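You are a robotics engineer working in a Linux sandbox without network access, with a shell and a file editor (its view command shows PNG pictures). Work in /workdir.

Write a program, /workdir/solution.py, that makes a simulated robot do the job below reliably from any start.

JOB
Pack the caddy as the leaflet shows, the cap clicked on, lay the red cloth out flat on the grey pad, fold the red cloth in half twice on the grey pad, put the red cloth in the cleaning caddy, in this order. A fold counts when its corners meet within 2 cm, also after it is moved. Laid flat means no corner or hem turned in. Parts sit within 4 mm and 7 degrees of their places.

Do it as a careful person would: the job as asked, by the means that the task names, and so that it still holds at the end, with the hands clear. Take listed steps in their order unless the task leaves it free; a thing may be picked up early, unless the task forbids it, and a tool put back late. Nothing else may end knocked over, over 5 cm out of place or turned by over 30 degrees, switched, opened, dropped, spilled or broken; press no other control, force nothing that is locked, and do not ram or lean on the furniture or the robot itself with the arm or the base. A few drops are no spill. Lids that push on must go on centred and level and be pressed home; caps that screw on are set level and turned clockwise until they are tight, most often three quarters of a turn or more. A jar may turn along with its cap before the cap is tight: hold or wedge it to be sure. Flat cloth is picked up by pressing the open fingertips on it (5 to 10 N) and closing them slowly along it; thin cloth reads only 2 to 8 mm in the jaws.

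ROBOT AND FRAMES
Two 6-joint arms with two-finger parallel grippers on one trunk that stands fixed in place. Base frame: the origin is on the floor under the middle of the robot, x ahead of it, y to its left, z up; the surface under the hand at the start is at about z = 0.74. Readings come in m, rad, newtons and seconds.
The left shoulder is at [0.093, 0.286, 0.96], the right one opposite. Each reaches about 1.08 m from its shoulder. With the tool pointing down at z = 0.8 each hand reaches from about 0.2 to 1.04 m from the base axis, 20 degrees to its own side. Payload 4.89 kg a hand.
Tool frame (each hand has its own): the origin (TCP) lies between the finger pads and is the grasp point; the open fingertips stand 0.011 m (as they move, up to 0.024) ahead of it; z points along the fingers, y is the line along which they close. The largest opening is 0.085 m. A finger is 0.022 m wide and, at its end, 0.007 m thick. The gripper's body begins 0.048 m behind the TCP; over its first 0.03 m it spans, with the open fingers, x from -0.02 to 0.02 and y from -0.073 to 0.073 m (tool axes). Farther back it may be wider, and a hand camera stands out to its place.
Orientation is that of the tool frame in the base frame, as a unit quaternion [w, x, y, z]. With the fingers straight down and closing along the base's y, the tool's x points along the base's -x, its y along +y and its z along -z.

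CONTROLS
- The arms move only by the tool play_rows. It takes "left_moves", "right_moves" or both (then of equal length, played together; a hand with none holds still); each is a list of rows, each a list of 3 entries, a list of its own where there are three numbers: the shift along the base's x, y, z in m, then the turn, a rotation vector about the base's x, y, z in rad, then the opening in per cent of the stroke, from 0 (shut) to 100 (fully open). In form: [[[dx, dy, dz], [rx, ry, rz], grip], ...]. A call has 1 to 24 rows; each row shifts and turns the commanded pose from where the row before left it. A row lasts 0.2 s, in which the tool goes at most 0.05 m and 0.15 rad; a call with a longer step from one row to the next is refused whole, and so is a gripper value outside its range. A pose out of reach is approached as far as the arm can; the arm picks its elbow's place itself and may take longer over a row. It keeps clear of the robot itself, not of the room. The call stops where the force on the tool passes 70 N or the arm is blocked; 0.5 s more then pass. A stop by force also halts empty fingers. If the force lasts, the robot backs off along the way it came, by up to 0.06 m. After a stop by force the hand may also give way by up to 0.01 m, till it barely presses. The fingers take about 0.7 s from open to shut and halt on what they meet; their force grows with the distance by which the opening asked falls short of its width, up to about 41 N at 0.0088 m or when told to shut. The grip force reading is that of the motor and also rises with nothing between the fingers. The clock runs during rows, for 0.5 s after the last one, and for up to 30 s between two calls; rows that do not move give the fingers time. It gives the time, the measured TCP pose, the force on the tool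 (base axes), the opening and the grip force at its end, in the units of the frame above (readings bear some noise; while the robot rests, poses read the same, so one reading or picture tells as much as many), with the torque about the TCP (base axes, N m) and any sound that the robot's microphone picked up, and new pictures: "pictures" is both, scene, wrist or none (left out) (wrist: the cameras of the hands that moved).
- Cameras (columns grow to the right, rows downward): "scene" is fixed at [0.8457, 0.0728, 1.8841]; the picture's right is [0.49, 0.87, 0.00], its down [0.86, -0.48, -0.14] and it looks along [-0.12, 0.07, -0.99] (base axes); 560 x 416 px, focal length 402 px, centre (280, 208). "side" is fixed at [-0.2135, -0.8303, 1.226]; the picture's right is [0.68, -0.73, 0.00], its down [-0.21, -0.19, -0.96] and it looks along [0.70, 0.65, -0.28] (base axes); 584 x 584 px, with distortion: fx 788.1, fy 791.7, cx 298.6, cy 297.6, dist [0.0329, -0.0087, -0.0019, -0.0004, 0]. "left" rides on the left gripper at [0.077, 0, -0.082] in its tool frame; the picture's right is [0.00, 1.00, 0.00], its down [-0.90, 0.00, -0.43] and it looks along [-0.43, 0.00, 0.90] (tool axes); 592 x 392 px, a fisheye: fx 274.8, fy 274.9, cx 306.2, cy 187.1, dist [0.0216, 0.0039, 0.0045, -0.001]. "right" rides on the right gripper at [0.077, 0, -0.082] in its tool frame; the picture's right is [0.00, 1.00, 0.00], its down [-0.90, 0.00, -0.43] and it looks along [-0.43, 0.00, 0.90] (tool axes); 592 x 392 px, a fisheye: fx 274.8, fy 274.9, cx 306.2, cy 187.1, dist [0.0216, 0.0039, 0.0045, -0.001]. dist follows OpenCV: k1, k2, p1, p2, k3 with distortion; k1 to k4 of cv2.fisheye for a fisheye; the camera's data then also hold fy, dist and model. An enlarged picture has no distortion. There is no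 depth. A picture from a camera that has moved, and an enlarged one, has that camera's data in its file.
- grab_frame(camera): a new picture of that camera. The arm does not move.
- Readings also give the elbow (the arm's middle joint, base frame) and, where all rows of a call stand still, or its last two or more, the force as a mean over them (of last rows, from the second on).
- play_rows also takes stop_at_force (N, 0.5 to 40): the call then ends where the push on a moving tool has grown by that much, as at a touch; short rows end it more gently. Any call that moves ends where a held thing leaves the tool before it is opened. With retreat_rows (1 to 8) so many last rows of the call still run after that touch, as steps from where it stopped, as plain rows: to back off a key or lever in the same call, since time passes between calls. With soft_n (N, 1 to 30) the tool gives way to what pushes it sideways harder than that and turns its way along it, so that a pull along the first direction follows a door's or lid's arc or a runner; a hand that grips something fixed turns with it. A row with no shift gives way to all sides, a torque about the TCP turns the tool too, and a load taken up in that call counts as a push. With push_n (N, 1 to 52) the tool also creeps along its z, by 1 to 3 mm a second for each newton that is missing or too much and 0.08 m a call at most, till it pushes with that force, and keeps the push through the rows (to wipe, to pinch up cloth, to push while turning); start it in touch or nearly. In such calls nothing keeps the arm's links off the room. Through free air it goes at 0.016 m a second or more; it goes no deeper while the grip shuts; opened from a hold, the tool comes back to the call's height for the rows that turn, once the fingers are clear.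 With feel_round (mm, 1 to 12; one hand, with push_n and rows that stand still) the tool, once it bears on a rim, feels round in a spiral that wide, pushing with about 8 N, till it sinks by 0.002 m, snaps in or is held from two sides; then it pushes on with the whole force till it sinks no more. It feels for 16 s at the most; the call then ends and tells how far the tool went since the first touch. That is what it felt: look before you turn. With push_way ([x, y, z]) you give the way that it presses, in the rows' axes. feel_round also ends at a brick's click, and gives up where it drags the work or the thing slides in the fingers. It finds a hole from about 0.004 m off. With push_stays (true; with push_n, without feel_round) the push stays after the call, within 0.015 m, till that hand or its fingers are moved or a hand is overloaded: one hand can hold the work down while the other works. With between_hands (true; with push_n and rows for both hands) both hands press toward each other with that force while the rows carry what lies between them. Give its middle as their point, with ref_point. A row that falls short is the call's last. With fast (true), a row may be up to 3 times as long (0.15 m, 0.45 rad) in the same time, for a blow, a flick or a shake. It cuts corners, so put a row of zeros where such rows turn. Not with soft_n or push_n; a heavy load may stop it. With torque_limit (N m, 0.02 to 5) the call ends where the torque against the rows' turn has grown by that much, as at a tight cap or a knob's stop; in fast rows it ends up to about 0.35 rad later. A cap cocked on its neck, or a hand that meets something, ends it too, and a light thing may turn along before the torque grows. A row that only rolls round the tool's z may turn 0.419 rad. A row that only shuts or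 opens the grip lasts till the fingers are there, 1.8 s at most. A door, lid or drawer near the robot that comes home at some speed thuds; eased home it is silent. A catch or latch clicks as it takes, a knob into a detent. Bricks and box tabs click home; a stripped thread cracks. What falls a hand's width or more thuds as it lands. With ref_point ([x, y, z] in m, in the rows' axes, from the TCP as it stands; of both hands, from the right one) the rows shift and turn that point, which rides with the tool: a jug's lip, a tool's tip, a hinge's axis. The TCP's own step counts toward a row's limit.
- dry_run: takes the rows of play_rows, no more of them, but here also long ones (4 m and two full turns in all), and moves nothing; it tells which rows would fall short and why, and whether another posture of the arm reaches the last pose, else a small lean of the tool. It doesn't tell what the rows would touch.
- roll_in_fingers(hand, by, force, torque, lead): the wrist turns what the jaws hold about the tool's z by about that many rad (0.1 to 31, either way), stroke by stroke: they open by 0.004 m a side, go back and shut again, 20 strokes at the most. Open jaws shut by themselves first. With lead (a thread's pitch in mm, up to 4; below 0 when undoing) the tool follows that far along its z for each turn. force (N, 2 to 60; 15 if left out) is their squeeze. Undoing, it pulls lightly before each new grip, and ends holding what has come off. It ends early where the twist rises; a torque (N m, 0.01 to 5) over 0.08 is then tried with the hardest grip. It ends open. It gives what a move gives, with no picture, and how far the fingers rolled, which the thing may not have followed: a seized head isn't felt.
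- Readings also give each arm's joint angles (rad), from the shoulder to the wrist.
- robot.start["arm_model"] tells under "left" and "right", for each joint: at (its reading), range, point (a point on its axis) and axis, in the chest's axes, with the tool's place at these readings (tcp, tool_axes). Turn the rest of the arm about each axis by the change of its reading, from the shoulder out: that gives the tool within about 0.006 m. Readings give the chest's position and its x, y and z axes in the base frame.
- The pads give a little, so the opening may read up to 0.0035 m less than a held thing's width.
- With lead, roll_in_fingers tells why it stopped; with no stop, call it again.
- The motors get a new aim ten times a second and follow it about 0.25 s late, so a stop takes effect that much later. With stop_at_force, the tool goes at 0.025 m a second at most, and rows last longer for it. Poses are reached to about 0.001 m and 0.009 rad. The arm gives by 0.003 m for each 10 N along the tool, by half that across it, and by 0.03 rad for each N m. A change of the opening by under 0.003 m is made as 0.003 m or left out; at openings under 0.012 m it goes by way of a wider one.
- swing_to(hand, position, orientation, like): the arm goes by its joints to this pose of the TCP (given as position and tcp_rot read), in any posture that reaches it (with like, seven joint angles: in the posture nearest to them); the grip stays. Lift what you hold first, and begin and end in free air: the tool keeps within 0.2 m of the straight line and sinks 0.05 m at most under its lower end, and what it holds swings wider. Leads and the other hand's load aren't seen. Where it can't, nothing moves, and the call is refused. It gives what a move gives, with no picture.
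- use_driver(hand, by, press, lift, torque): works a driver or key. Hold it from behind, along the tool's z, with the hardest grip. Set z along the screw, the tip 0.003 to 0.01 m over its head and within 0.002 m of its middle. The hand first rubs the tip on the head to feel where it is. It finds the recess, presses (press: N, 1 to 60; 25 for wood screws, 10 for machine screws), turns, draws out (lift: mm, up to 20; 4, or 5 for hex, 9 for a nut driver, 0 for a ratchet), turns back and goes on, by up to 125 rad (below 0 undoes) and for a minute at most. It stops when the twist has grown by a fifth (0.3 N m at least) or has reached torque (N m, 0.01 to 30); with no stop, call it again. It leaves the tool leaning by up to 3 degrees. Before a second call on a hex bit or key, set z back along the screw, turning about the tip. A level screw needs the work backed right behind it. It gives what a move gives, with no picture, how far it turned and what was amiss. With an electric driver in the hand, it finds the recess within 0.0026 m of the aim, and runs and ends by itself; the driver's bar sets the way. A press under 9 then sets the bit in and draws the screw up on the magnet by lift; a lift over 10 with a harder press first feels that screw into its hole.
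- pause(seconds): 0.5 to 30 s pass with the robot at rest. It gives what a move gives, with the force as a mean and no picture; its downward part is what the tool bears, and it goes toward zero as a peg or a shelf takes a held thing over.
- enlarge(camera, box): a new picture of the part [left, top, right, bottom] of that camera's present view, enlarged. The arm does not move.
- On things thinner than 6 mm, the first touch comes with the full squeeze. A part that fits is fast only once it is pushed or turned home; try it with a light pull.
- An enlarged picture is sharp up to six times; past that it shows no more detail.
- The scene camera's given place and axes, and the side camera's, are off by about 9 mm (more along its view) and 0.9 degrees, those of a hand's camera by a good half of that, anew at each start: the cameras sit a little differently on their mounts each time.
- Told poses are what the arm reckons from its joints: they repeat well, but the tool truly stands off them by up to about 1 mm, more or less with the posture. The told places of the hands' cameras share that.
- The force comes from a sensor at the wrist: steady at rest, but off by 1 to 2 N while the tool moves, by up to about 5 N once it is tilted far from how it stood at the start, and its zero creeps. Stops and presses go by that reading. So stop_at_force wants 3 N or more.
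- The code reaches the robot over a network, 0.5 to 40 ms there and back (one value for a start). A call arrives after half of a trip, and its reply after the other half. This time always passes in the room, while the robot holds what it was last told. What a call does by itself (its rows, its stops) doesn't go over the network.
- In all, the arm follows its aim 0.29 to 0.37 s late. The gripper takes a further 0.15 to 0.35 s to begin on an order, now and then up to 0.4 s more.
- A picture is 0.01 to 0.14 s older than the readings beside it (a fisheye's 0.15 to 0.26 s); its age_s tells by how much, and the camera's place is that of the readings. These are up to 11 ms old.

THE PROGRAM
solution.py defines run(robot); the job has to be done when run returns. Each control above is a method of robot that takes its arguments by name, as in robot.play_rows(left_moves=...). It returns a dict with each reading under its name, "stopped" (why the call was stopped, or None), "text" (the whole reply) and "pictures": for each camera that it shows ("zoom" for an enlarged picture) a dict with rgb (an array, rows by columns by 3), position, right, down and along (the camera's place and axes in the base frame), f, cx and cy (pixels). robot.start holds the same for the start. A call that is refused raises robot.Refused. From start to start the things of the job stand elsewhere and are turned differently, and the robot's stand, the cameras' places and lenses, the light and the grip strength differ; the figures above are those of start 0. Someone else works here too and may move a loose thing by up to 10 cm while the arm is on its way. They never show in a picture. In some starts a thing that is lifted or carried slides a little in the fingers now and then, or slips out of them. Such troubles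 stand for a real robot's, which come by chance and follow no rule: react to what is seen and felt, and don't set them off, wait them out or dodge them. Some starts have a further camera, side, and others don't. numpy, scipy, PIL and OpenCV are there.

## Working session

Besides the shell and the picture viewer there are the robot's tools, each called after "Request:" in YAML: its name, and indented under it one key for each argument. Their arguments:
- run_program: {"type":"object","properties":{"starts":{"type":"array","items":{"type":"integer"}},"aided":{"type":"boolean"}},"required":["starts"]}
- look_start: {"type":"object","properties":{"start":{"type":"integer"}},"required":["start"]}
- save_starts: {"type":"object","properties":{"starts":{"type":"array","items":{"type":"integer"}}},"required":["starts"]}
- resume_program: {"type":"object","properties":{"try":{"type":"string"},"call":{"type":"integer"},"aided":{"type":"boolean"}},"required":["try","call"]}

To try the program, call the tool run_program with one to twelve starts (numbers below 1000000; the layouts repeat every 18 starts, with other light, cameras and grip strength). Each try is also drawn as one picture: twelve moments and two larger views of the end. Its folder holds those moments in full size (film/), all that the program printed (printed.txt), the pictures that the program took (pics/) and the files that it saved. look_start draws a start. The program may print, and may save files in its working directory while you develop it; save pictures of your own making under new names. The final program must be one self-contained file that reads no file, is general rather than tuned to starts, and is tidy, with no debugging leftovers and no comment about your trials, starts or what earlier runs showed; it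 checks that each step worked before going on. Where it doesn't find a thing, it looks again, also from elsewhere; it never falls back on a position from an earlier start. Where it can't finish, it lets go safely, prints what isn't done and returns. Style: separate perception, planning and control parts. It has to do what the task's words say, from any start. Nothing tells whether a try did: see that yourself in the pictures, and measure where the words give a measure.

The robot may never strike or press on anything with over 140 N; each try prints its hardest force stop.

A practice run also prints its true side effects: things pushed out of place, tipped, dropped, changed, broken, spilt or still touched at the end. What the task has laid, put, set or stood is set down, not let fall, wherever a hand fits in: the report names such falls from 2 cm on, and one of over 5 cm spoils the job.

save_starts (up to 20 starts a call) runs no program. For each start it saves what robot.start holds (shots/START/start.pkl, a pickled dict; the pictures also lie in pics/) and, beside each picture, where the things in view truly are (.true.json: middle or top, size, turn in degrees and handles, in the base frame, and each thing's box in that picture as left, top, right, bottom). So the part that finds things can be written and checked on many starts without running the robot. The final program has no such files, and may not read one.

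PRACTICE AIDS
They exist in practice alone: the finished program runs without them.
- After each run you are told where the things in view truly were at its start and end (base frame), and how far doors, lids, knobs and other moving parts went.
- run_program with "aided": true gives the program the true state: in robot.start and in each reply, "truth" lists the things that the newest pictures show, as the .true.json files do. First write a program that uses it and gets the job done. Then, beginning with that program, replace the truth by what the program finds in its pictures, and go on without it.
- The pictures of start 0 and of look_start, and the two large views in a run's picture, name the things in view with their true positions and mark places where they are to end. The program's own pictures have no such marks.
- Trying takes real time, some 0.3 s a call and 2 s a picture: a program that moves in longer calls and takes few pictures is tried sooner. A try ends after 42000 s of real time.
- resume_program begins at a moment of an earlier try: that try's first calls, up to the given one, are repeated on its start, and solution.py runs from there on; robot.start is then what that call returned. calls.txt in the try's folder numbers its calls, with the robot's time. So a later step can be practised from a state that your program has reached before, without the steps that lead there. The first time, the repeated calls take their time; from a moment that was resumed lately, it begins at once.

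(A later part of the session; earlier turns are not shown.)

```bash
cd /workdir/dev; cat src/60_holds.py
```

```text
# ======================================================================================
# Planning: pinches of the cloth, and the ways along which it is carried
# ======================================================================================

PINCH_GAP, PINCH_HOVER = 0.042, 0.04
CLAMP_GAP, CLAMP_RUN, COMB, SHOVE_GAP = 0.05, 0.05, 0.045, 0.07
# The doubled cloth: how far its hems lie behind the fingers, its skew, and how far a corner juts out.
FLAP, SKEW, OVERHANG = 0.132, 0.31, 0.028
# The second fold: how high the spine and the corners rise, and how steeply the corners come down.
SPINE_RISE, CORNER_RISE, CORNER_PITCH = 0.098, 0.117, 0.7
# How far the upper corners are laid past the lower hems and short of their end, as they shift on being stowed.
LEAD = np.array([0.006, 0.002])
# The folded cloth: how far it is shoved over the table's edge, and how far off its middle it is clamped.
JUT, OFF_MIDDLE = 0.024, 0.022


class Hold:
    """Where a hand's shut fingertips are, the hand's yaw, and its tilt as a rotation vector.

    draw is how far the hand goes along its closing line while the jaws shut on the cloth.
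    """

    def __init__(self, point, yaw, tilt=(0.0, 0.0, 0.0), draw=0.0):
        self.p, self.yaw, self.tilt, self.draw = np.array(point, float), yaw, np.array(tilt, float), draw

    @classmethod
    def of(cls, pose):
        axis = np.cross(-UP, pose.R[:, 2])
        tilt = unit(axis) * math.atan2(np.linalg.norm(axis), -pose.R[2, 2])
        hold = cls(pose.p, bearing(-(turn(-tilt) @ pose.R)[:, 0]), tilt)
        return hold.shifted(pose.p - hold.pose().p)

    @property
    def line(self):
        return heading(self.yaw + math.pi / 2)

    def at(self, point):
        return Hold(point, self.yaw, self.tilt, self.draw)

    def shifted(self, shift):
        return self.at(self.p + shift)

    def tilted(self, tilt):
        return Hold(self.p, self.yaw, self.tilt + tilt, self.draw)

    def opened(self):
        return self.shifted(-self.draw * self.line)

    def toward(self, other, part):
        return Hold(self.p + part * (other.p - self.p), self.yaw + part * (other.yaw - self.yaw),
                    self.tilt + part * (other.tilt - self.tilt), other.draw)

    def pose(self, gap=0.0):
        """The tool's pose, with the lowest edge of its fingertips at the hold's height."""
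        R = turn(self.tilt) @ tool_axes(self.yaw)
        dip = 0.009 * abs(R[2, 0]) + (gap / 2 + 0.003) * abs(R[2, 1])
        return Pose(self.p - finger_reach(gap) * R[:, 2] + dip * UP, R)


def shifted(holds, shift):
    return {hand: hold.shifted(shift) for hand, hold in holds.items()}


def middle_of(holds):
    return np.mean([hold.p for hold in holds.values()], axis=0)


def inward(holds):
    """For each hand the level direction toward the other; none for a hand that works alone."""
    return {hand: unit(at_height(middle_of(holds) - hold.p, 0.0)) for hand, hold in holds.items()}


def spanned(holds, span):
    """Two holds, this far apart about their middle."""
    return {h: holds[h].at(middle_of(holds) - span / 2 * way) for h, way in inward(holds).items()}


def course(start, end, count, rise=1.0):
    """Holds from start to end, two hands as if joined by a rod; a rise over 1 changes height late."""
    first, last = middle_of(start), middle_of(end)

    def hold(hand, t):
        a, b = (start[hand].p - first)[:2], (end[hand].p - last)[:2]
        arm = (1 - t) * np.linalg.norm(a) + t * np.linalg.norm(b)
        point = first + t * (last - first) + arm * heading(bearing(a) + t * wrap(bearing(b) - bearing(a)))
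        return start[hand].toward(end[hand], t).at(at_height(point, start[hand].toward(end[hand], t ** rise).p[2]))

    return [{hand: hold(hand, t) for hand in start} for t in np.arange(1, count + 1) / count]


class Pinch:
    """Where the open fingers are set, the heading along which they close, and what that costs.

    sides tells which way the hand may face: to the left (1) or right (-1) of that heading.
    """

    def __init__(self, point, line, cost=0.0, sides=(1, -1)):
        self.p, self.line, self.cost, self.sides = point, line, cost, sides


class Grab:
    """One or two places by which to lift the cloth, each with the pinches that would do there.

    The cloth lies toward body from them; unseen is how much of the held hem may lie beyond them unseen.
    A pinch leaves a pleat, which falls open if it is let go over the table's edge: that is to drape.
    """

    def __init__(self, places, body=None, unseen=0.0, drape=False):
        self.places, self.body, self.unseen, self.drape = places, body, unseen, drape


def hem_grab(sheet, hem):
    """Holds near the ends of a hem, best with the fingers closing across it."""
    places = []
    for along, end in ((0.03, 1.0), (hem.length - 0.03, -1.0)):
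        point, out = hem.at(along)
        places.append([Pinch(point - inset * out, bearing(out) + end * skew, cost)
                       for inset, skew, cost in ((0.029, 0.0, 0.0), (0.029, math.pi / 4, 3.0),
                                                 (0.032, -math.pi / 4, 4.0), (0.016, math.pi / 2, 5.0))])
    return Grab(places, np.cross(UP, unit(places[1][0].p - places[0][0].p)),
                max(CLOTH_SIDE - hem.length, 0.0), hem.length > 0.22 and sheet.share > 0.38)


def tip_grab(sheet, tips):
    """Holds just inside tips of the outline, with both fingers on the cloth; None if there is no room."""
    middle, places = sheet.outline.mean(0), []
    for tip in tips:
        inside = unit(np.mean([p for p in sheet.outline if np.linalg.norm(p - tip) < 0.06], axis=0) - tip)
        pinches = [Pinch(tip + inset * inside, bearing(inside) + skew, 40 * inset)
                   for inset in (0.03, 0.04, 0.055) for skew in np.array([0, 2, 1, -1]) * math.pi / 4]
        places.append([pinch for pinch in pinches if sheet.depth(
            pinch.p + np.outer([0.025, 0.0, -0.025], heading(pinch.line))).min() > 0.002][:5])
    body = np.cross(UP, unit(tips[-1] - tips[0]))
    return Grab(places, body * math.copysign(1.0, body @ (middle - tips[0]))) if all(places) else None


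class Opener:
    """Chooses by what to lift the cloth so that it opens, from how it lies and what the last lifts gave.

    Hems that face the favoured way come first; a corner that is known to lie on top comes before all.
    """

    def __init__(self, favoured=np.zeros(3), corner=None):
        self.favoured, self.corner = favoured, corner
        self.shunned, self.best, self.stalls = None, 0.0, 0

    def promise(self, hem, quad):
        """Of cloth that is all but flat, and so has a quad, the hems at its bluntest corners promise most."""
        if quad:
            return np.square(quad.blunt) @ (cdist(quad.corners, hem.line).min(1) < 0.09)
        return hem.merit + 0.07 * hem.at(hem.length / 2)[1] @ self.favoured

    def grabs(self, sheet, quad):
        """By a hem, else by the cloth's two ends, else by one corner; in another order once it stalls."""
        self.stalls = self.stalls + 1 if sheet.share < self.best + 0.03 else 0
        self.best = max(self.best - 0.03, sheet.share)
        hems = sorted(sheet.hems(), key=lambda hem: -self.promise(hem, quad))
        long = [hem for hem in hems if hem.merit > 0.08 and hem.length > 0.16]
        short = [hem for hem in hems if hem not in long and hem.merit > 0.055 and hem.length > 0.12]
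        tips = sheet.tips(self.shunned)
        grabs = [tip_grab(sheet, [tip]) for tip in tips
                 if self.corner is not None and np.linalg.norm(tip - self.corner) < 0.05]
        grabs += [hem_grab(sheet, hem) for hem in long + short]
        grabs += [tip_grab(sheet, sheet.ends())] if sheet.share < 0.7 else []
        grabs = list(filter(None, grabs + [tip_grab(sheet, [tip]) for tip in tips[:2]]))
        patience = 5 if long and long[0].length > 0.26 and not quad else 2
        first = max(self.stalls - patience, 0) % max(len(grabs), 1)
        return grabs[first:] + grabs[:first]

    def note(self, holds, doubled):
        """Takes in where the hands have laid the cloth down, and which of them held it doubled."""
        self.corner, self.favoured = None, np.zeros(3)
        if len(holds) == 1:
            self.shunned, self.best, self.stalls = middle_of(holds), 0.0, 0
        elif len(doubled) == 1:
            self.favoured = inward(holds)[doubled[0]]


class Carry:
    """A plan for the cloth: the holds at which it is pinched and let go, and the way it is laid."""

    def __init__(self, cost, start, end, way):
        self.cost, self.start, self.end, self.way = cost, start, end, way

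    def hanging(self, holds, back, height):
        """Upright holds this far short of the given ones, and this much higher."""
        return {h: hold.shifted(height * UP - back * self.way).tilted(-hold.tilt) for h, hold in holds.items()}

    def aloft(self, holds, height=0.335):
        """The holds from which the whole hanging cloth is laid."""
        return self.hanging(holds, 0.31, height)

    def leaning(self, holds, angle):
        """The holds with the wrists ahead of the fingertips by this angle."""
        return {h: hold.tilted(angle * np.cross(UP, self.way)) for h, hold in holds.items()}


class ClothPlanner:
    """Finds postures in which the hands hold the cloth, clear of the room and of each other."""

    def __init__(self, arms, room):
        self.arms, self.room = arms, room
        self.boxes = Boxes(room.boxes(cloth=False) + [room.slab(-0.015)])

    def options(self, hand, hold, level):
        """(cost, hold, balls) for each lean that the hand can take; level keeps both fingertips down."""
        arm, options = self.arms[hand], []
        axes = [(0.0, hold.line)] + ([] if level else [(1.5, heading(hold.yaw))])
        for (cost, axis), lean in itertools.product(axes, np.arange(-0.72, 0.73, 0.09)):
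            leaning = hold.tilted(lean * axis)
            shut, wide = leaning.pose(), leaning.opened().pose(PINCH_GAP)
            if arm.reaches(shut, 0.012) and arm.reaches(wide.raised(PINCH_HOVER), 0.008):
                free = self.boxes.gap(arm.balls(wide, PINCH_GAP))
                if free > 0.004:
                    options.append((cost + 3 * lean ** 2 + 40 * max(0.015 - free, 0.0), leaning,
                                    arm.balls(shut, 0.02)))
        return sorted(options, key=lambda option: option[0])

    @staticmethod
    def together(options):
        """The cheapest of the hands' options that leave room for each other: its cost and holds."""
        for choice in sorted(itertools.product(*options.values()), key=lambda c: sum(o[0] for o in c)):
            if len(choice) == 1 or ball_gap(choice[0][2], choice[1][2]) > 0.012:
                return sum(o[0] for o in choice), {h: o[1] for h, o in zip(options, choice)}
        return np.inf, None

    def carries(self, pinches, motion, way, cost=0.0):
        """The cheapest ways to pinch the cloth and to let it go after a motion, which is a Pose."""
        swing, choices = bearing(motion.R[:, 0]), {}
        steady = (inward({hand: options[0] for hand, options in pinches.items()}) if len(pinches) > 1
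                  else dict.fromkeys(pinches, -way @ motion.R))
        for hand in pinches:
            arm, choices[hand] = self.arms[hand], []
            for pinch, side in ((pinch, side) for pinch in pinches[hand] for side in pinch.sides):
                start = Hold(pinch.p, pinch.line + side * math.pi / 2)
                start.draw = PINCH_GAP / 2 * start.line @ steady[hand]
                start.p += start.draw * start.line
                end = Hold(motion.apply(start.p), start.yaw + swing, draw=start.draw)
                roll = arm.roll(start.pose()) - swing + wrap(arm.outward(end.p) - arm.outward(start.p))
                if abs(roll) < arm.roll_limit - 0.3:
                    first, last = (self.options(hand, hold, hold is start) for hold in (start, end))
                    if first and last:
                        choices[hand].append((pinch.cost + first[0][0] + last[0][0], pinch.cost, first, last))
        carries = []
        for choice in sorted(itertools.product(*choices.values()), key=lambda c: sum(o[0] for o in c)):
            if len(carries) > 2 and sum(o[0] for o in choice) > min(c.cost for c in carries) - cost:
                break
            a, start = self.together({h: o[2] for h, o in zip(choices, choice)})
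            b, end = self.together({h: o[3] for h, o in zip(choices, choice)}) if start else (a, None)
            if end:
                carries.append(Carry(cost + a + b + sum(o[1] for o in choice), start, end, way))
        return carries

    def feasible(self, carries, steps):
        """The cheapest carry for which the hands can follow the holds that steps(carry) gives."""
        return next((carry for carry in sorted(carries, key=lambda c: c.cost)[:12]
                     if all(map(self.allows, steps(carry)))), None)

    def allows(self, holds, gap=0.0):
        try:
            return bool(self.poses(holds, gap))
        except Trouble:
            return False

    def spreading(self, grab):
        """How to lift the cloth by a grab and lay it toward the robot, with the same face up if possible."""
        pad, points = self.room.pad, np.array([place[0].p for place in grab.places])
        goal = pad.apply([-0.13 - min(grab.unseen / 4, 0.025), 0.005 + min(grab.unseen / 2, 0.055), 0.002])
        way = -pad.R[:, 0]
        for body in (grab.body, -grab.body):
            swing = wrap(bearing(-way) - bearing(body))
            if abs(swing) < 2.0:
                R = turn(UP * swing)
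                order = 1 if (R @ (points[0] - points[1])) @ pad.R[:, 1] > 0 else -1
                carry = self.feasible(
                    self.carries(dict(zip(HANDS, grab.places[::order])), Pose(goal - R @ points.mean(0), R), way),
                    lambda c: course(c.start, c.aloft(c.end), 10, 0.5) + course(c.aloft(c.end), c.end, 6)
                    + [self.beyond_brink(c.end, 0.035)])
                if carry:
                    carry.flip = body is not grab.body  #D
                    return carry
        return None

    def beyond_brink(self, holds, distance, way=None):
        """The holds, shifted back along the way till all are this far past the table's edge."""
        pad = self.room.pad
        way = pad.R[:, 0] if way is None else way
        inside = max(self.inside(hold.p) for hold in holds.values())
        return shifted(holds, -(inside + distance) / (way @ pad.R[:, 0]) * way)

    def inside(self, point):
        """How far behind the table's near edge a point lies."""
        return self.room.pad.inverse().apply(point)[0] + self.room.brink

    def sliding(self, quad, edge):
        """The holds by which the shut fingertips draw the cloth, by this edge, to the pad's middle."""
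        out, sheet = quad.outs[edge], quad.sheet
        now = Pose(at_height(quad.midpoint(edge), self.room.pad.p[2]), turn(UP * bearing(out)))
        breadth = now.inverse().apply(sheet.outline)[:, 1]
        goal = self.room.pad @ Pose(np.zeros(3), turn(UP * edge * math.pi / 2))
        motion = goal @ Pose([CLOTH_SIDE / 2, -(breadth.min() + breadth.max()) / 2, 0.0]) @ now.inverse()
        points = []
        for side in (1, -1):
            line = now.apply([[-0.022 - run, side * (quad.lengths[edge] / 2 - 0.035 - run / 2), 0.0]
                              for run in np.arange(0.0, 0.1, 0.005)])
            points.append(line[np.argmax(sheet.depth(line) > 0.016)])
        points.sort(key=lambda point: -point[1] - 0.3 * point[0])
        for order, yaw in itertools.product((1, -1), (0.0, 0.6, -0.6, 1.5)):
            start = {h: Hold(point, SIDES[h] * yaw) for h, point in zip(HANDS, points[::order])}
            end = {h: Hold(motion.apply(hold.p), hold.yaw + bearing(motion.R[:, 0])) for h, hold in start.items()}
            steps = [start] + course(start, end, 14)
            if all(map(self.allows, steps)):
                return steps
        raise Trouble("the hands have no room to slide the cloth")

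    def hauling(self, grab):
        """How one hand lifts the cloth by a grab and trails it over the pad."""
        carries, pinches = [], grab.places[0]
        for hand, cost in (("left", 0.0), ("right", 1.0)):
            carries += self.carries({hand: pinches}, Pose(np.zeros(3)), np.zeros(3), cost)
        return self.feasible(carries, lambda c: self.trailing(c.start))

    def trailing(self, holds):
        """The holds by which one hand takes the cloth aloft and lays it across the pad."""
        pad, (hand, hold), arms = self.room.pad, next(iter(holds.items())), self.arms
        last = pad.apply([-0.06, 0.27 if hand == "left" else 0.2, 0.006])
        first = pad.apply([0.05, -0.08, 0.42])
        high, end = ({hand: Hold(point, hold.yaw + arms[hand].outward(point) - arms[hand].outward(hold.p))}
                     for point in (first, last))
        up = {hand: hold.shifted(0.2 * UP).tilted(-hold.tilt)}
        return course(holds, up, 7) + course(up, high, 12, 0.6) + course(high, high, 2) + course(high, end, 22)

    def folding(self, quad, keeper):
        """How to lift the cloth by its middle line and lay it doubled, its spine away from the robot.

        It is laid askew, so that its corners on the keeper's side jut out over the table's edge.
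        """
        pad, side, carries = self.room.pad, SIDES[keeper], []
        way = pad.R @ heading(side * SKEW)
        corner = pad.apply([-self.room.brink - OVERHANG, side * 0.132, 0.006])
        goal = corner + FLAP * way - side * CLOTH_SIDE / 2 * np.cross(UP, way)
        for edge in range(4):
            ends = np.array([quad.midpoint((edge + 1) % 4), quad.midpoint((edge - 1) % 4)])
            middle, out = ends.mean(0), np.cross(unit(ends[0] - ends[1]), UP)
            pinches = {hand: [Pinch(end - 0.017 * unit(end - middle), bearing(out),
                                    sides=(-side,) if hand == keeper else (1, -1))]
                       for hand, end in zip(HANDS, ends)}
            swing = wrap(bearing(way) - bearing(out))
            if abs(swing) < 2.0:
                R = turn(UP * swing)
                carries += self.carries(pinches, Pose(goal - R @ middle, R), way, abs(swing))
        return self.feasible(carries, lambda c: self.doubling(c, c.start)
                             + [shifted(c.leaning(c.end, 0.5), 0.05 * way)])

    def doubling(self, carry, holds):
        """The holds by which the pinched middle line rises, goes back and draws its flaps over the table's edge."""
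        up = {h: hold.shifted(0.165 * UP).tilted(-hold.tilt) for h, hold in carry.start.items()}
        back = shifted(self.beyond_brink(carry.end, 0.045, carry.way), 0.16 * UP)
        low, end = shifted(back, -0.125 * UP), carry.leaning(carry.end, 0.5)
        over = carry.leaning(shifted(low, 0.14 * carry.way - 0.012 * UP), 0.5)
        return (course(holds, up, 8) + course(up, back, 14) + course(back, low, 7)
                + course(low, over, 10) + course(over, end, 8))

    def clamping(self, hand, point, way, side):
        """The hold that takes a jutting hem by its faces, on the line through a point and along the way.

        It is as level as the arm allows, and its fingertips all but meet the table's flank;
        its camera is on the right (side 1) or left (-1).
        """
        ahead, arm = self.room.pad.R[:, 0], self.arms[hand]
        clear = 0.002 + 0.011 * abs(np.cross(ahead, way)[2])
        point = at_height(point - (self.inside(point) + clear) / (way @ ahead) * way, self.room.pad.p[2] - 0.003)
        for dip in np.arange(0.0, 0.51, 0.05):
            hold = Hold(point, bearing(way) + side * math.pi / 2, (math.pi / 2 - dip) * np.cross(way, UP))
            if all(arm.reaches(hold.shifted(-back * way - 0.006 * UP).pose(), 0.006) for back in (0.0, CLAMP_RUN)):
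                return hold
        raise Trouble("the %s hand does not reach the cloth's hem" % hand)

    def turning_over(self, holds, keeper, middle, way):
        """The holds by which one end of the doubled cloth goes over the line through middle along way.

        It rises slack, so as not to drag the other end, and comes down less so.
        """
        steps, across = [], np.cross(UP, way)
        for part in np.arange(1, 29) / 28:
            side = math.cos(math.pi * part) * 0.4 + (1 - 2 * part) * 0.6
            height = 1 - side ** 1.1 if side > 0 else (1 - (-side) ** 1.4) ** 0.75
            steps.append({})
            for hand, hold in holds.items():
                rise, roll, pitch = (SPINE_RISE, 1, 0.0) if hand == keeper else (CORNER_RISE, -1, CORNER_PITCH)
                arm, landing = (hold.p - middle) @ across, self.room.pad.p[2] + 0.01 - hold.p[2]
                steps[-1][hand] = Hold(hold.p + arm * (side - 1) * across + (rise * height + part * landing) * UP,
                                       hold.yaw + SIDES[keeper] * roll * part * math.pi,
                                       hold.tilt + pitch * max(2 * part - 1, 0.0) * across)
        return steps

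    @staticmethod
    def steered(steps, motion):
        """The steps, bent more and more till they end where this motion takes their last holds."""
        shifts = {hand: motion.apply(hold.p) - hold.p for hand, hold in steps[-1].items()}
        return [{hand: hold.shifted(min(1.5 * (i + 1) / len(steps), 1.0) * shifts[hand])
                 for hand, hold in holds.items()} for i, holds in enumerate(steps)]

    def wringing(self, quad, corner):
        """The holds by which one hand draws the flat cloth away from under the other's shut fingertips.

        Those stay just over the cloth, so that a corner that is turned in passes under them and unrolls.
        """
        tip, lack = at_height(quad.corners[corner], self.room.pad.p[2]), quad.lacking[corner]
        out = unit(quad.outs[corner] + quad.outs[corner - 1])
        still, grip = tip - (0.026 + 1.2 * lack) * out + 0.0035 * UP, tip - 0.35 * out
        order = 1 if out @ self.room.pad.R[:, 1] > 0 else -1
        for hands, yaw in itertools.product((HANDS[::order], HANDS[::-order]), (0.0, 0.6, -0.6, 1.5)):
            start = {hands[0]: Hold(still, wrap(bearing(out) + math.pi / 2, math.pi)),
                     hands[1]: Hold(grip, SIDES[hands[1]] * yaw)}
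            end = {**start, hands[1]: start[hands[1]].shifted(-(0.02 + 1.4 * lack) * out)}
            steps = [start] + [{h: start[h].toward(end[h], t) for h in hands} for t in np.arange(1, 13) / 12]
            if all(map(self.allows, steps + [shifted(start, PINCH_HOVER * UP), shifted(end, PINCH_HOVER * UP)])):
                return hands, steps
        raise Trouble("the hands have no room to smooth the cloth")

    def shoving(self, quad, grip, way, jut):
        """A hand, and the holds by which its open fingers shove the folded cloth from behind.

        The cloth turns in line with the way, and the grip point of its hems comes to jut out this far.
        """
        pad, out = self.room.pad, quad.outs[0]
        swing, mean = turn(UP * (bearing(way) - bearing(out))), unit(out + way)
        middle = quad.midpoint(0) - CLOTH_SIDE / 4 * out
        back = at_height(quad.midpoint(0) + 0.011 * out, pad.p[2])
        run = (self.inside(middle + swing @ (grip - middle)) + jut) / (mean @ pad.R[:, 0])
        goal = middle + swing @ (back - middle) - run * mean
        for hand, lean in itertools.product(HANDS, (0.0, 0.15, 0.3)):
            start, end = ({hand: Hold(point, bearing(facing), lean * np.cross(facing, UP))}
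                          for point, facing in ((back + 0.01 * out, out), (goal, way)))
            if self.arms[hand].reaches(start[hand].pose(SHOVE_GAP)) and self.allows(start, SHOVE_GAP):
                return hand, [start] + course(start, end, 14)
        raise Trouble("the hands have no room to shove the folded cloth")

    def stowing(self, hold, aside):
        """The Carry that lays the folded cloth, clamped this far left of its near hem's middle, in the tray."""
        caddy = self.room.caddy
        way = -caddy.R[:, 1]
        end = caddy.apply(Caddy.TRAY_MIDDLE) + 0.052 * way + 0.8 * aside * np.cross(way, UP) + 0.006 * UP
        swing = wrap(bearing(-way) - bearing(hold.pose().R[:, 2]))
        return Carry(0.0, {"right": hold}, {"right": Hold(end, hold.yaw + swing, 0.55 * np.cross(UP, way))}, way)

    @staticmethod
    def ferrying(carry):
        """The holds by which the folded cloth is peeled off the pad and goes over to the caddy."""
        up = {h: hold.shifted(0.145 * UP + 0.09 * hold.pose().R[:, 2]).tilted(-0.9 * hold.tilt)
              for h, hold in carry.start.items()}
        return course(carry.start, up, 14, 0.8) + course(up, carry.hanging(carry.end, 0.2, 0.14), 14)

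    @staticmethod
    def bedding(carry, holds):
        """The holds by which the hanging folded cloth is drawn over the caddy's wall into the tray."""
        low = carry.hanging(carry.end, 0.165, 0.1)
        inside = carry.leaning(carry.hanging(carry.end, 0.07, 0.045), 0.55)
        return course(holds, low, 4) + course(low, inside, 8) + course(inside, carry.end, 7)

    def poses(self, holds, gap=0.0):
        """Poses for these holds, leaning as little more as reach and room demand."""
        for apart in np.arange(0.0, 0.7, 0.06):
            poses = {}
            for (hand, hold), way in zip(holds.items(), inward(holds).values()):
                arm = self.arms[hand]
                outward = np.cross(heading(arm.outward(hold.p)), UP)
                leaning = (hold.tilted(apart * np.cross(UP, -way) + lean * outward).pose(gap)
                           for lean in np.arange(0.0, 1.2, 0.03))
                poses[hand] = next((pose for pose in leaning if arm.reaches(pose, 0.005)), None)
                if poses[hand] is None:
                    raise Trouble("the %s hand does not reach where the cloth has to go" % hand)
            balls = [self.arms[h].balls(pose, gap) for h, pose in poses.items()]
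            if min(map(self.boxes.gap, balls)) < 0.002:
                break
            if len(balls) == 1 or ball_gap(*balls) > 0.008:
                return poses
        raise Trouble("the hands have no room to carry the cloth")

    def path(self, steps, gaps=0.0):
        """For each hand, the poses for a list of holds."""
        poses = [self.poses(holds, gap) for holds, gap in zip(steps, np.broadcast_to(gaps, len(steps)))]
        return {hand: [step[hand] for step in poses] for hand in poses[0]}
```

```bash
cd /workdir/dev; cat src/72_survey.py; cat src/70_ctl.py
```

```text
# ======================================================================================
# Control: looking
# ======================================================================================

class Survey:
    """Takes pictures, and keeps the room up to date with what they show."""

    def __init__(self, rig, room):
        self.rig, self.room = rig, room
        self.views = {part: [] for part in PARTS}
        self.phantoms = []
        self.cap_known = False

    def begin(self):
        """Finds the pad and the table, and from the pad's outline how each camera sits on its mount."""
        rig, room = self.rig, self.room
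        rig.move(PARKING)
        scene = rig.look("scene")
        room.pad = seen = Pad.spot(scene) or self.search_pad()
        room.leaflet = spot_leaflet(scene, room.pad)
        for _ in range(2):
            views = self.pad_views("left") + self.pad_views("right")
            guess = next(filter(None, map(Pad.spot, views)), room.pad)
            room.pad, shares = calibrate(guess, views, 0.05, 0.01)
            log("calibrated", room.pad.p, np.round(shares, 2))  #D
            if np.median(shares) > 0.6:
                break
        room.pad = calibrate(self.touch_pad(), views, 0.005)[0]
        log("touched", room.pad.p)  #D
        rig.park()
        aim_camera(scene, seen.p, room.pad.p)
        calibrate(room.pad, [rig.zoom("scene", room.pad.p, 0.56)], 1e-5)
        room.outline = spot_table(scene, room.pad)
        runs = np.arange(Pad.SIDE / 2, 0.4, 0.002)
        room.brink = runs[within(room.outline, room.pad.apply(np.outer(runs, [-1, 0, 0])))].max(initial=runs[0])
        self.touch_brink()

    def search_pad(self):
        """Looks for the pad again, then with each hand's camera from high up."""
        rig = self.rig
        pad = Pad.spot(rig.look("scene"))
        for hand in HANDS:
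            if pad is None:
                rig.move({hand: Pose([0.55, 0.12 * SIDES[hand], 1.15], tool_axes())})
                pad = Pad.spot(rig.look(hand))
                rig.move({hand: PARKING[hand]})
        if pad is None:
            raise Hopeless("the grey pad is not to be seen")
        return pad

    def touch_brink(self):
        """Feels with the side of the shut fingers just where the table ends."""
        rig, room = self.rig, self.room
        ahead = room.pad.R[:, 0]
        tool = Pose(room.pad.apply([-room.brink - 0.011, -0.05, finger_reach(0.0) - 0.018]),
                    tool_axes(bearing(ahead)))
        rig.travel("right", tool.shifted(-0.04 * ahead), 0.0)
        touched = (rig.move({"right": tool.shifted(-0.008 * ahead)}, step=0.005, stop_at_force=4.0)
                   or rig.move({"right": tool.shifted(0.012 * ahead)}, step=0.001, stop_at_force=3.0))
        if touched:
            room.brink -= (rig.pose("right").p - tool.p) @ ahead
        log("brink", touched, room.brink, room.pad.p[0] - room.brink, rig.force("right"))  #D
        rig.move({"right": tool.shifted(-0.04 * ahead)})

    def touch_pad(self):
        """The pad's pose, with its height as the shut fingertips feel it."""
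        rig, pad = self.rig, self.room.pad
        tool = Pose(pad.apply([-0.08, -0.06, finger_reach(0.0)]), tool_axes())
        rig.travel("right", tool.raised(0.04), 0.0)
        touched = (rig.move({"right": tool.raised(0.006)}, step=0.005, stop_at_force=4.0)
                   or rig.move({"right": tool.raised(-0.008)}, step=0.001, stop_at_force=3.0))
        height = rig.pose("right").p[2] - tool.p[2]
        rig.move({"right": tool.raised(0.04)})
        return pad.raised(height) if touched and abs(height) < 0.006 else pad

    def pad_views(self, hand):
        """Views of the pad from all round, taken with one hand."""
        rig, side, views = self.rig, SIDES[hand], []
        rig.park(other_hand(hand))
        for yaws, leans in (((0.0,), (0.45,)), ((-1.5 * side, -1.2 * side), (-0.2, 0.0, 0.2)),
                            ((0.0,), (-0.1, 0.1)), ((1.5 * side, 1.2 * side), (-0.2, 0.0, 0.2)),
                            ((2.6 * side, 2.2 * side), (-0.5, -0.7))):
            pose = plan_look(rig.arms[hand], rig.cameras[hand].mount, self.room.pad.p, 0.38,
                             self.room, yaws, leans)
            if pose:
                rig.travel(hand, pose)
                views.append(rig.look(hand))
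        return views

    def screened(self, view, without=None):
        return view.behind(self.room.boxes(without, cloth=False))

    def overview(self):
        """Finds the caddy, the leaflet, the loose parts and the cloth with the scene camera."""
        rig, room = self.rig, self.room
        rig.park()
        scene = rig.look("scene")
        room.leaflet = spot_leaflet(scene, room.pad)
        guesses = list(filter(None, [Caddy.spot(scene, room.table), room.caddy])) or [self.search_caddy()]
        zooms, fits = [rig.zoom("scene", guesses[0].raised(Caddy.HEIGHT).p, 0.42)], []
        for room.caddy in guesses:
            fits.append(Caddy.refine(room.caddy, [zooms[0].behind(room.part_boxes())], 0.01))
        log("  caddy fits", [round(fit[1], 2) for fit in fits])  #D
        room.caddy = max(fits, key=lambda fit: fit[1])[0]
        earlier, room.loose = room.loose, {}
        for part in (BOTTLE, ERASER, BRUSH, CAP):
            if part in room.packed:
                continue
            hints = [scene.on_level(middle, room.table + 0.02)
                     for middle in colour_blobs(self.screened(scene), part.key, room.outline)[:3]]
            best = FAIR_FIT
            for hint in ([earlier[part].p] if part in earlier else []) + hints:
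                view = next((z for z in zooms if z.frames(hint, 75)), None)
                if view is None:
                    view = rig.zoom("scene", hint, 0.42)
                    zooms.append(view)
                best = max(best, self.spot(part, view, best))
                if best > SURE_FIT:
                    break
        room.heap = spot_heap(scene.behind(room.part_boxes()), room.table, room.outline)
        told(self)  #D

    def sweep(self, near):
        """Yields slanting views of the whole table, taken with the hands from a point outward and from two sides."""
        pad = self.room.pad
        grid = pad.apply(brick((-0.08, 0.14), (-0.55, -0.3, 0.0, 0.3, 0.55), (0.0,)))
        points = [at_height(near, pad.p[2])] + sorted(grid, key=lambda point: np.linalg.norm(point - near))
        for yaws, point in itertools.product(((0.0, 0.6, -0.6), (1.3, -1.3)), points):
            hand = HANDS[int(point[1] < pad.p[1])]
            if self.peer(hand, point, 0.36, yaws=yaws, leans=(0.3, 0.45, 0.15, 0.0)):
                yield self.rig.zoom(hand, point, 0.42)

    def search_caddy(self):
        """Looks for the caddy with the hands' cameras."""
        for view in self.sweep(self.room.pad.p):
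            caddy = Caddy.spot(self.rig.look(view.camera.name), self.room.table)
            if caddy:
                self.rig.park()
                return caddy
        raise Hopeless("the caddy is not to be seen")

    def cloth(self):
        """Finds the caddy and the cloth, and takes the cloth's shape; with a hand's camera if need be."""
        room = self.room
        self.overview()
        for view in itertools.chain([None], self.sweep(room.pad.p)):
            if view:
                room.heap = spot_heap(view.behind(room.part_boxes()), room.table, room.outline)
            if room.heap:
                middle = at_height(room.heap.pose.p, room.level_at(room.heap.pose.p) + 0.002)
                size = max(2 * np.linalg.norm(room.heap.half[:2]) + 0.06, 0.3)
                sheet = self.cloth_round(middle, size, view.camera.name if view else "scene")
                if sheet.share:
                    return sheet
        raise Hopeless("the cloth is not to be seen")

    def cloth_round(self, middle, size, camera="scene"):
        """The cloth as an enlarged view of this size shows it round a point."""
        view = self.rig.zoom(camera, middle, size).behind(self.room.part_boxes() + [self.room.leaflet])
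        return Sheet(view, middle, size + 0.04, self.room.outline)

    def spot(self, part, view, least):
        """Seeks a part in a view and notes its pose if the fit passes least; returns the fit, or zero."""
        view = self.screened(view, part)
        pose, score = spot_part(part, view, self.room.outline, self.room.level_at, phantoms=self.phantoms)
        log("  spot", part.name, view.camera.name, round(score, 2), pose and pose.p)  #D
        if score > least:
            self.room.loose[part], self.views[part] = pose, [view]
            self.cap_known &= part is not CAP
        return score if score > least else 0.0

    def distrust(self, part):
        """Forgets where a part was seen, and is wary of that place for the next few looks."""
        self.phantoms = self.phantoms[-1:] + [self.room.loose.pop(part).p]

    def peer(self, hand, point, distance, **choices):
        """Takes the hand's camera to where it looks at the point; tells whether it could."""
        rig = self.rig
        pose = plan_look(rig.arms[hand], rig.cameras[hand].mount, point, distance, self.room, **choices)
        if pose:
            rig.park(other_hand(hand))
            rig.travel(hand, pose, STROKE)
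        return pose is not None

    def find(self, part, near):
        """Looks for a part from above, in its seat, in the caddy, and from a point on all over the table."""
        room = self.room
        self.overview()
        seen = room.loose.get(part)
        if seen is None or np.linalg.norm((seen.p - room.seat(part).p)[:2]) < 0.03:
            self.check_seat(part)
        if room.loose.get(part) is seen and (seen is None or room.in_caddy(seen.p, 0.015)):
            self.check_tray(part)
        if part not in room.loose and not any(self.spot(part, view, GOOD_FIT) for view in self.sweep(near)):
            raise Hopeless("the %s is not to be seen" % part.name)

    def check_tray(self, part):
        """Seeks a part that has fallen into the caddy or onto its walls, from above and then from aside."""
        rig, room = self.rig, self.room
        rig.park()
        view = rig.zoom("scene", room.caddy.p, 0.42).behind(room.part_boxes(part) + [room.leaflet])
        pose, score = max((spot_part(model, view, room.outline, lambda _: room.table + height, PROPPED)
                           for model in ([part, FELT] if part is ERASER else [part])
                           for height in (Caddy.FLOOR, Caddy.WALL_HEIGHT)), key=lambda fit: fit[1])
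        log("  on the caddy", round(score, 2), pose and off(rig, part, pose))  #D
        if score > FAIR_FIT and self.peer("right", pose.p, 0.24, leans=np.arange(0.2, 0.9, 0.1)):
            views = [view, self.close_up("right", part, pose)]
            pose, score = refine_part(part, pose, views, PROPPED, WIDE_REACHES)
            log("  from aside", round(score, 2), off(rig, part, pose))  #D
            if score > FAIR_FIT + 0.05:
                room.loose[part], self.views[part] = pose, views

    def close_up(self, hand, part, pose):
        return self.screened(self.rig.zoom(hand, pose.p, 1.1 * part.size.max() + 0.05), part)

    def check_loose(self, hand, part):
        """Takes a close look at a loose part, and finds it anew if it has been moved."""
        room = self.room
        view = self.close_up(hand, part, room.loose[part])
        pose, score = reconsider(part, refine_part(part, room.loose[part], [view]), view)
        unmoved = np.linalg.norm(pose.p - room.loose[part].p) < 0.004
        log("  check", part.name, round(score, 2), off(self.rig, part, pose))  #D
        if score > GOOD_FIT:
            self.views[part] = self.views[part][-2:] + [view] if unmoved else [view]
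            room.loose[part] = refine_part(part, pose, self.views[part], reaches=(0.004, 0.003))[0]
            log("  joint", len(self.views[part]), off(self.rig, part, room.loose[part]))  #D
            return room.loose[part]
        propped, score = refine_part(part, pose, self.views[part][-2:] + [view], PROPPED, WIDE_REACHES)
        log("  propped", round(score, 2), off(self.rig, part, propped))  #D
        if not self.spot(part, self.rig.zoom(hand, pose.p, 0.4), max(score, SURE_FIT) - 0.04):
            if score < GOOD_FIT:
                self.distrust(part)
                raise Trouble("the %s is not where it was seen" % part.name)
            room.loose[part], self.views[part] = propped, self.views[part] + [view]
        return room.loose[part]

    def in_hand(self, hand):
        """The held part's pose in the tool's frame as the hand's camera shows it; None if it does not."""
        tool, (part, held) = self.rig.pose(hand), self.rig.loads[hand]
        view = self.close_up(hand, part, tool @ held).seen_from(tool)
        tips = Pose([0.0, 0.0, finger_reach(self.rig.gap(hand))])
        guesses = [tips @ Pose(np.zeros(3), turn([0.0, pivot, 0.0])) @ tips.inverse() @ held
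                   for pivot in (0.0, 0.15, -0.15)]
        pose, share = max((fit_pose(part, guess, [view], GRIPPED, (0.008, 0.004, 0.002, 0.001))
                           for guess in guesses), key=lambda fit: fit[1])
        log("  in hand", part.name, round(share, 2), (1000 * (pose.p - held.p)).round(1), np.degrees(turn_between(held.R, pose.R)).round(1), off(self.rig, part, tool @ pose))  #D
        return pose if share > 0.35 else None

    def check_cap(self):
        """Looks at an end of the loose cap, to tell its open end from its top."""
        rig, room = self.rig, self.room
        cap = room.loose[CAP]
        for hand in sorted(HANDS, key=lambda h: np.linalg.norm(cap.p - rig.arms[h].base)):
            endwise = wrap(bearing(cap.R[:, 2]) - rig.arms[hand].outward(cap.p), math.pi)
            choices = {} if abs(cap.R[2, 2]) > 0.7 else dict(
                yaws=endwise + np.array([0.0, 0.5, -0.5, 0.8, -0.8]), leans=(0.35, 0.6))
            if self.peer(hand, cap.p, 0.22, **choices):
                cap = self.check_loose(hand, CAP)
                view = self.views[CAP][-1]
                seen = refine_part(CAP, cap, [view], reaches=(0.003, 0.0015))[0]
                facing = cap.R[:, 2] @ unit(view.pose.p - cap.p)
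                log("  hollow", round(hollowness(view, seen), 2), round(facing, 2))  #D
                if abs(facing) > 0.3:
                    if (hollowness(view, seen) > 0.2) == (facing > 0):
                        room.loose[CAP] = Pose(cap.p, cap.R * [1, -1, -1])
                    self.cap_known = True
                    return

    def check_caddy(self, hand, point):
        """Takes a close look at the caddy round a point; returns how far that point has moved."""
        rig, room = self.rig, self.room
        part, held = rig.loads[hand] or (None, None)
        screens = room.part_boxes(part) + (part.boxes(rig.pose(hand) @ held) if part else [])
        before = room.caddy
        pose, share = Caddy.refine(before, [rig.zoom(hand, point, 0.3).behind(screens)])
        log("  caddy", round(share, 2), caddy_off(rig, pose))  #D
        if share < FAIR_FIT:
            wide = rig.look(hand).behind(screens)
            guesses = [before, Caddy.spot(rig.look("scene"), room.table), Caddy.spot(wide, room.table)]
            pose, share = max((Caddy.refine(guess, [wide], 0.02) for guess in guesses if guess),
                              key=lambda fit: fit[1])
            log("  caddy anew", round(share, 2), caddy_off(rig, pose))  #D
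            if share < 0.4:
                raise Trouble("the caddy is not where it was seen")
        room.caddy = pose
        return np.linalg.norm((pose @ before.inverse()).apply(point) - point)

    def track_caddy(self, screen):
        """Looks at the caddy past the hands and a screen."""
        rig, room = self.rig, self.room
        before, screens = room.caddy, room.part_boxes() + [screen]
        pose, share = Caddy.refine(before, [rig.zoom("scene", before.p, 0.42).behind(screens)], 0.01)
        log("  tracked", round(share, 2), caddy_off(rig, pose))  #D
        if share < FAIR_FIT:
            guess = Caddy.spot(rig.look("scene"), room.table) or before
            pose, share = Caddy.refine(guess, [rig.zoom("scene", guess.p, 0.42).behind([screen])], 0.02)
            log("  tracked anew", round(share, 2), caddy_off(rig, pose))  #D
        if share > FAIR_FIT:
            room.caddy = pose

    def check_seat(self, part):
        """Looks at a part's place; a part that is seen there counts as loose at that pose."""
        room = self.room
        elsewhere, room.loose[part] = room.loose.get(part), room.seat(part).raised(0.01)
        reached = self.peer("right", room.seat(part).p, 0.24, leans=np.arange(0.2, 0.9, 0.1))
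        del room.loose[part]
        if not reached:
            raise Trouble("the caddy is out of reach")
        self.check_caddy("right", room.seat(part).p)
        seat = room.seat(part)
        view = self.close_up("right", part, seat)
        fits = [refine_part(part, seat.raised(height), [view], (0.001, 0.001, 0.004, 0.03, 0.03, 0.05),
                            (0.006, 0.004, 0.002)) for height in (0.0, 0.01, 0.02)]
        pose, score = max(fits, key=lambda fit: fit[1] - 4.0 * abs(fit[0].p[2] - seat.p[2]))
        log("  seated", part.name, [round(f[1], 2) for f in fits], (pose.p - seat.p) * 1000, round(part.offset(pose, seat)[1], 3), off(self.rig, part, pose))  #D
        if score > 0.45:
            room.loose[part], self.views[part] = pose, []
        elif elsewhere:
            room.loose[part] = elsewhere
# ======================================================================================
# Control: the robot's motions and senses
# ======================================================================================

ROW_SHIFT, ROW_TURN, ROWS_PER_CALL = 0.046, 0.144, 24
PATIENCE = 2400.0  # s after which no new attempt is begun
PARKING = {"left": Pose([0.45, 0.5, 1.05], tool_axes()), "right": Pose([0.45, -0.5, 1.05], tool_axes())}


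def other_hand(hand):
    return HANDS[hand == HANDS[0]]


class Rig:
    """Keeps the newest readings, turns poses into rows and takes the pictures."""

    def __init__(self, robot, room):
        self.robot, self.room = robot, room
        self.reading = robot.start
        chest = np.array(robot.start["chest position"])
        self.arms = {h: ArmModel(robot.start["arm_model"][h], chest) for h in HANDS}
        self.cameras = {name: Camera(name, robot.start["pictures"][name],
                                     self.pose(name) if name in HANDS else None)
                        for name in HANDS + ("scene",)}
        self.asked = {h: self.gap(h) for h in HANDS}
        self.loads = dict.fromkeys(HANDS)
        self.still = True

    def pose(self, hand):
        w, x, y, z = self.reading[hand + "_tcp_rot"]
        return Pose(self.reading[hand + "_position"], Rotation.from_quat([x, y, z, w]).as_matrix())

    def gap(self, hand):
        return self.reading[hand + "_finger_gap"]

    def force(self, hand):
        return np.array(self.reading[hand + "_wrist_force"])

    def squeeze(self, hand):
        return self.reading[hand + "_grip_force"]

    def heard(self, *sounds):
        return any(line.startswith("heard") and sound in line
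                   for line in self.reading["text"].splitlines() for sound in sounds)

    def attempts(self, count):
        """Counts attempts, as long as there is time for them."""
        return itertools.takewhile(lambda _: self.reading["time_s"] < PATIENCE, range(count))

    def balls(self, hand):
        return self.arms[hand].balls(self.pose(hand), self.gap(hand))

    def play(self, paths, gaps=None, **options):
        """Plays one row for each pose of the hands' paths; tells whether a touch ended it."""
        count = len(next(iter(paths.values())))
        gaps = {h: np.broadcast_to((gaps or {}).get(h, self.asked[h]), count) for h in paths}
        last = {h: self.pose(h) for h in paths}
        for hand, path in paths.items():
            if not all(self.arms[hand].reaches(pose, 0.001) for pose in path):
                raise Trouble("the %s hand cannot reach along its path" % hand)
        for first in range(0, count, ROWS_PER_CALL):
            moves = {}
            for hand, path in paths.items():
                rows = []
                for i in range(first, min(first + ROWS_PER_CALL, count)):
                    self.asked[hand] = float(np.clip(gaps[hand][i], 0.0, STROKE))
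                    rows.append([(path[i].p - last[hand].p).tolist(),
                                 turn_between(last[hand].R, path[i].R).tolist(),
                                 100.0 * self.asked[hand] / STROKE])
                    last[hand] = path[i]
                moves[hand + "_moves"] = rows
            try:
                self.reading, self.still = self.robot.play_rows(**moves, **options), False
            except self.robot.Refused as refusal:
                raise Trouble("the robot refused a move: %s" % refusal) from refusal
            played(self, paths, count, options)  #D
            reason = self.reading["stopped"]
            if reason and ("as much as was asked" in reason
                           or "feel_round" in options and "left the tool" not in reason):
                return True
            if reason or "out of reach" in self.reading["text"]:
                raise Stopped(reason or "a pose was out of reach")
        return False

    def move(self, goals, gaps=None, step=ROW_SHIFT, **options):
        """Moves the hands together along straight lines through their lists of poses."""
        goals = {h: [self.pose(h)] + (g if isinstance(g, list) else [g]) for h, g in goals.items()}
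        paths = {h: [] for h in goals}
        for leg in range(1, len(next(iter(goals.values())))):
            count = 1
            for poses in goals.values():
                a, b = poses[leg - 1], poses[leg]
                count = max(count, math.ceil(np.linalg.norm(b.p - a.p) / step),
                            math.ceil(np.linalg.norm(turn_between(a.R, b.R)) / ROW_TURN))
            for hand, poses in goals.items():
                paths[hand] += [poses[leg - 1].toward(poses[leg], (i + 1) / count)
                                for i in range(count)]
        return self.play(paths, gaps, **options)

    def grip(self, gaps, rows=1, **options):
        """Takes the fingers to these openings, in so many rows."""
        return self.play({h: [self.pose(h)] * rows for h in gaps},
                         {h: np.linspace(self.asked[h], g, rows + 1)[1:] for h, g in gaps.items()},
                         **options)

    def travel(self, hand, goal, gap=None):
        """Takes the hand, with what it holds, round the obstacles to the goal."""
        widest = max(self.gap(hand), gap or 0.0)
        other = self.balls(other_hand(hand))
        if ball_gap(self.arms[hand].balls(goal, self.gap(hand) if gap is None else gap), other) < -0.008:
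            raise Trouble("the hands are in each other's way")
        route = plan_route(self.arms[hand], self.pose(hand), goal, widest, self.room, other, self.loads[hand])
        self.move({hand: route}, None if gap is None else {hand: gap})

    def parked(self, hand):
        return np.linalg.norm(self.pose(hand).p - PARKING[hand].p) < 0.01

    def park(self, *hands):
        """Takes the hands out of each other's way and out of the scene camera's view."""
        for hand in sorted(hands or HANDS, key=lambda h: self.pose(h).p[0]):
            if not self.parked(hand):
                self.travel(hand, PARKING[hand])

    def rest(self, seconds=0.5):
        self.reading, self.still = self.robot.pause(seconds=seconds), True

    def view(self, camera, take, key):
        if not self.still:
            self.rest()
        balls = [self.balls(hand) for hand in HANDS if hand != camera]
        if camera in HANDS:
            tool, own = self.pose(camera), placed_balls(self.pose(camera), self.gap(camera))
            balls.append(own[tool.inverse().apply(own[:, :3])[:, 2] > -0.06])
        blockers = np.vstack(balls) + [0.0, 0.0, 0.0, 0.002]
        reply = take()
        pictured(self, camera, reply)  #D
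        return View(self.cameras[camera], reply["pictures"][key], blockers)

    def look(self, camera):
        return self.view(camera, lambda: self.robot.grab_frame(camera=camera), camera)

    def zoom(self, camera, point, size):
        """An enlarged view that is about this high (m) at the point."""
        own = self.cameras[camera]
        eye = (self.pose(camera) @ own.mount if camera in HANDS else own.mount) @ own.correction
        shape = np.array([1.0, 1.0]) if camera in HANDS else own.lens.size / own.lens.size[1]
        half = min(own.lens.f[0] * math.atan(size / 2 / np.linalg.norm(point - eye.p)), 190.0) * shape
        middle = np.clip(own.lens.pixels(eye.inverse().apply(point)), half, own.lens.size - half)
        box = [int(v) for v in np.concatenate([middle - half, middle + half])]
        return self.view(camera, lambda: self.robot.enlarge(camera=camera, box=box), "zoom")
```

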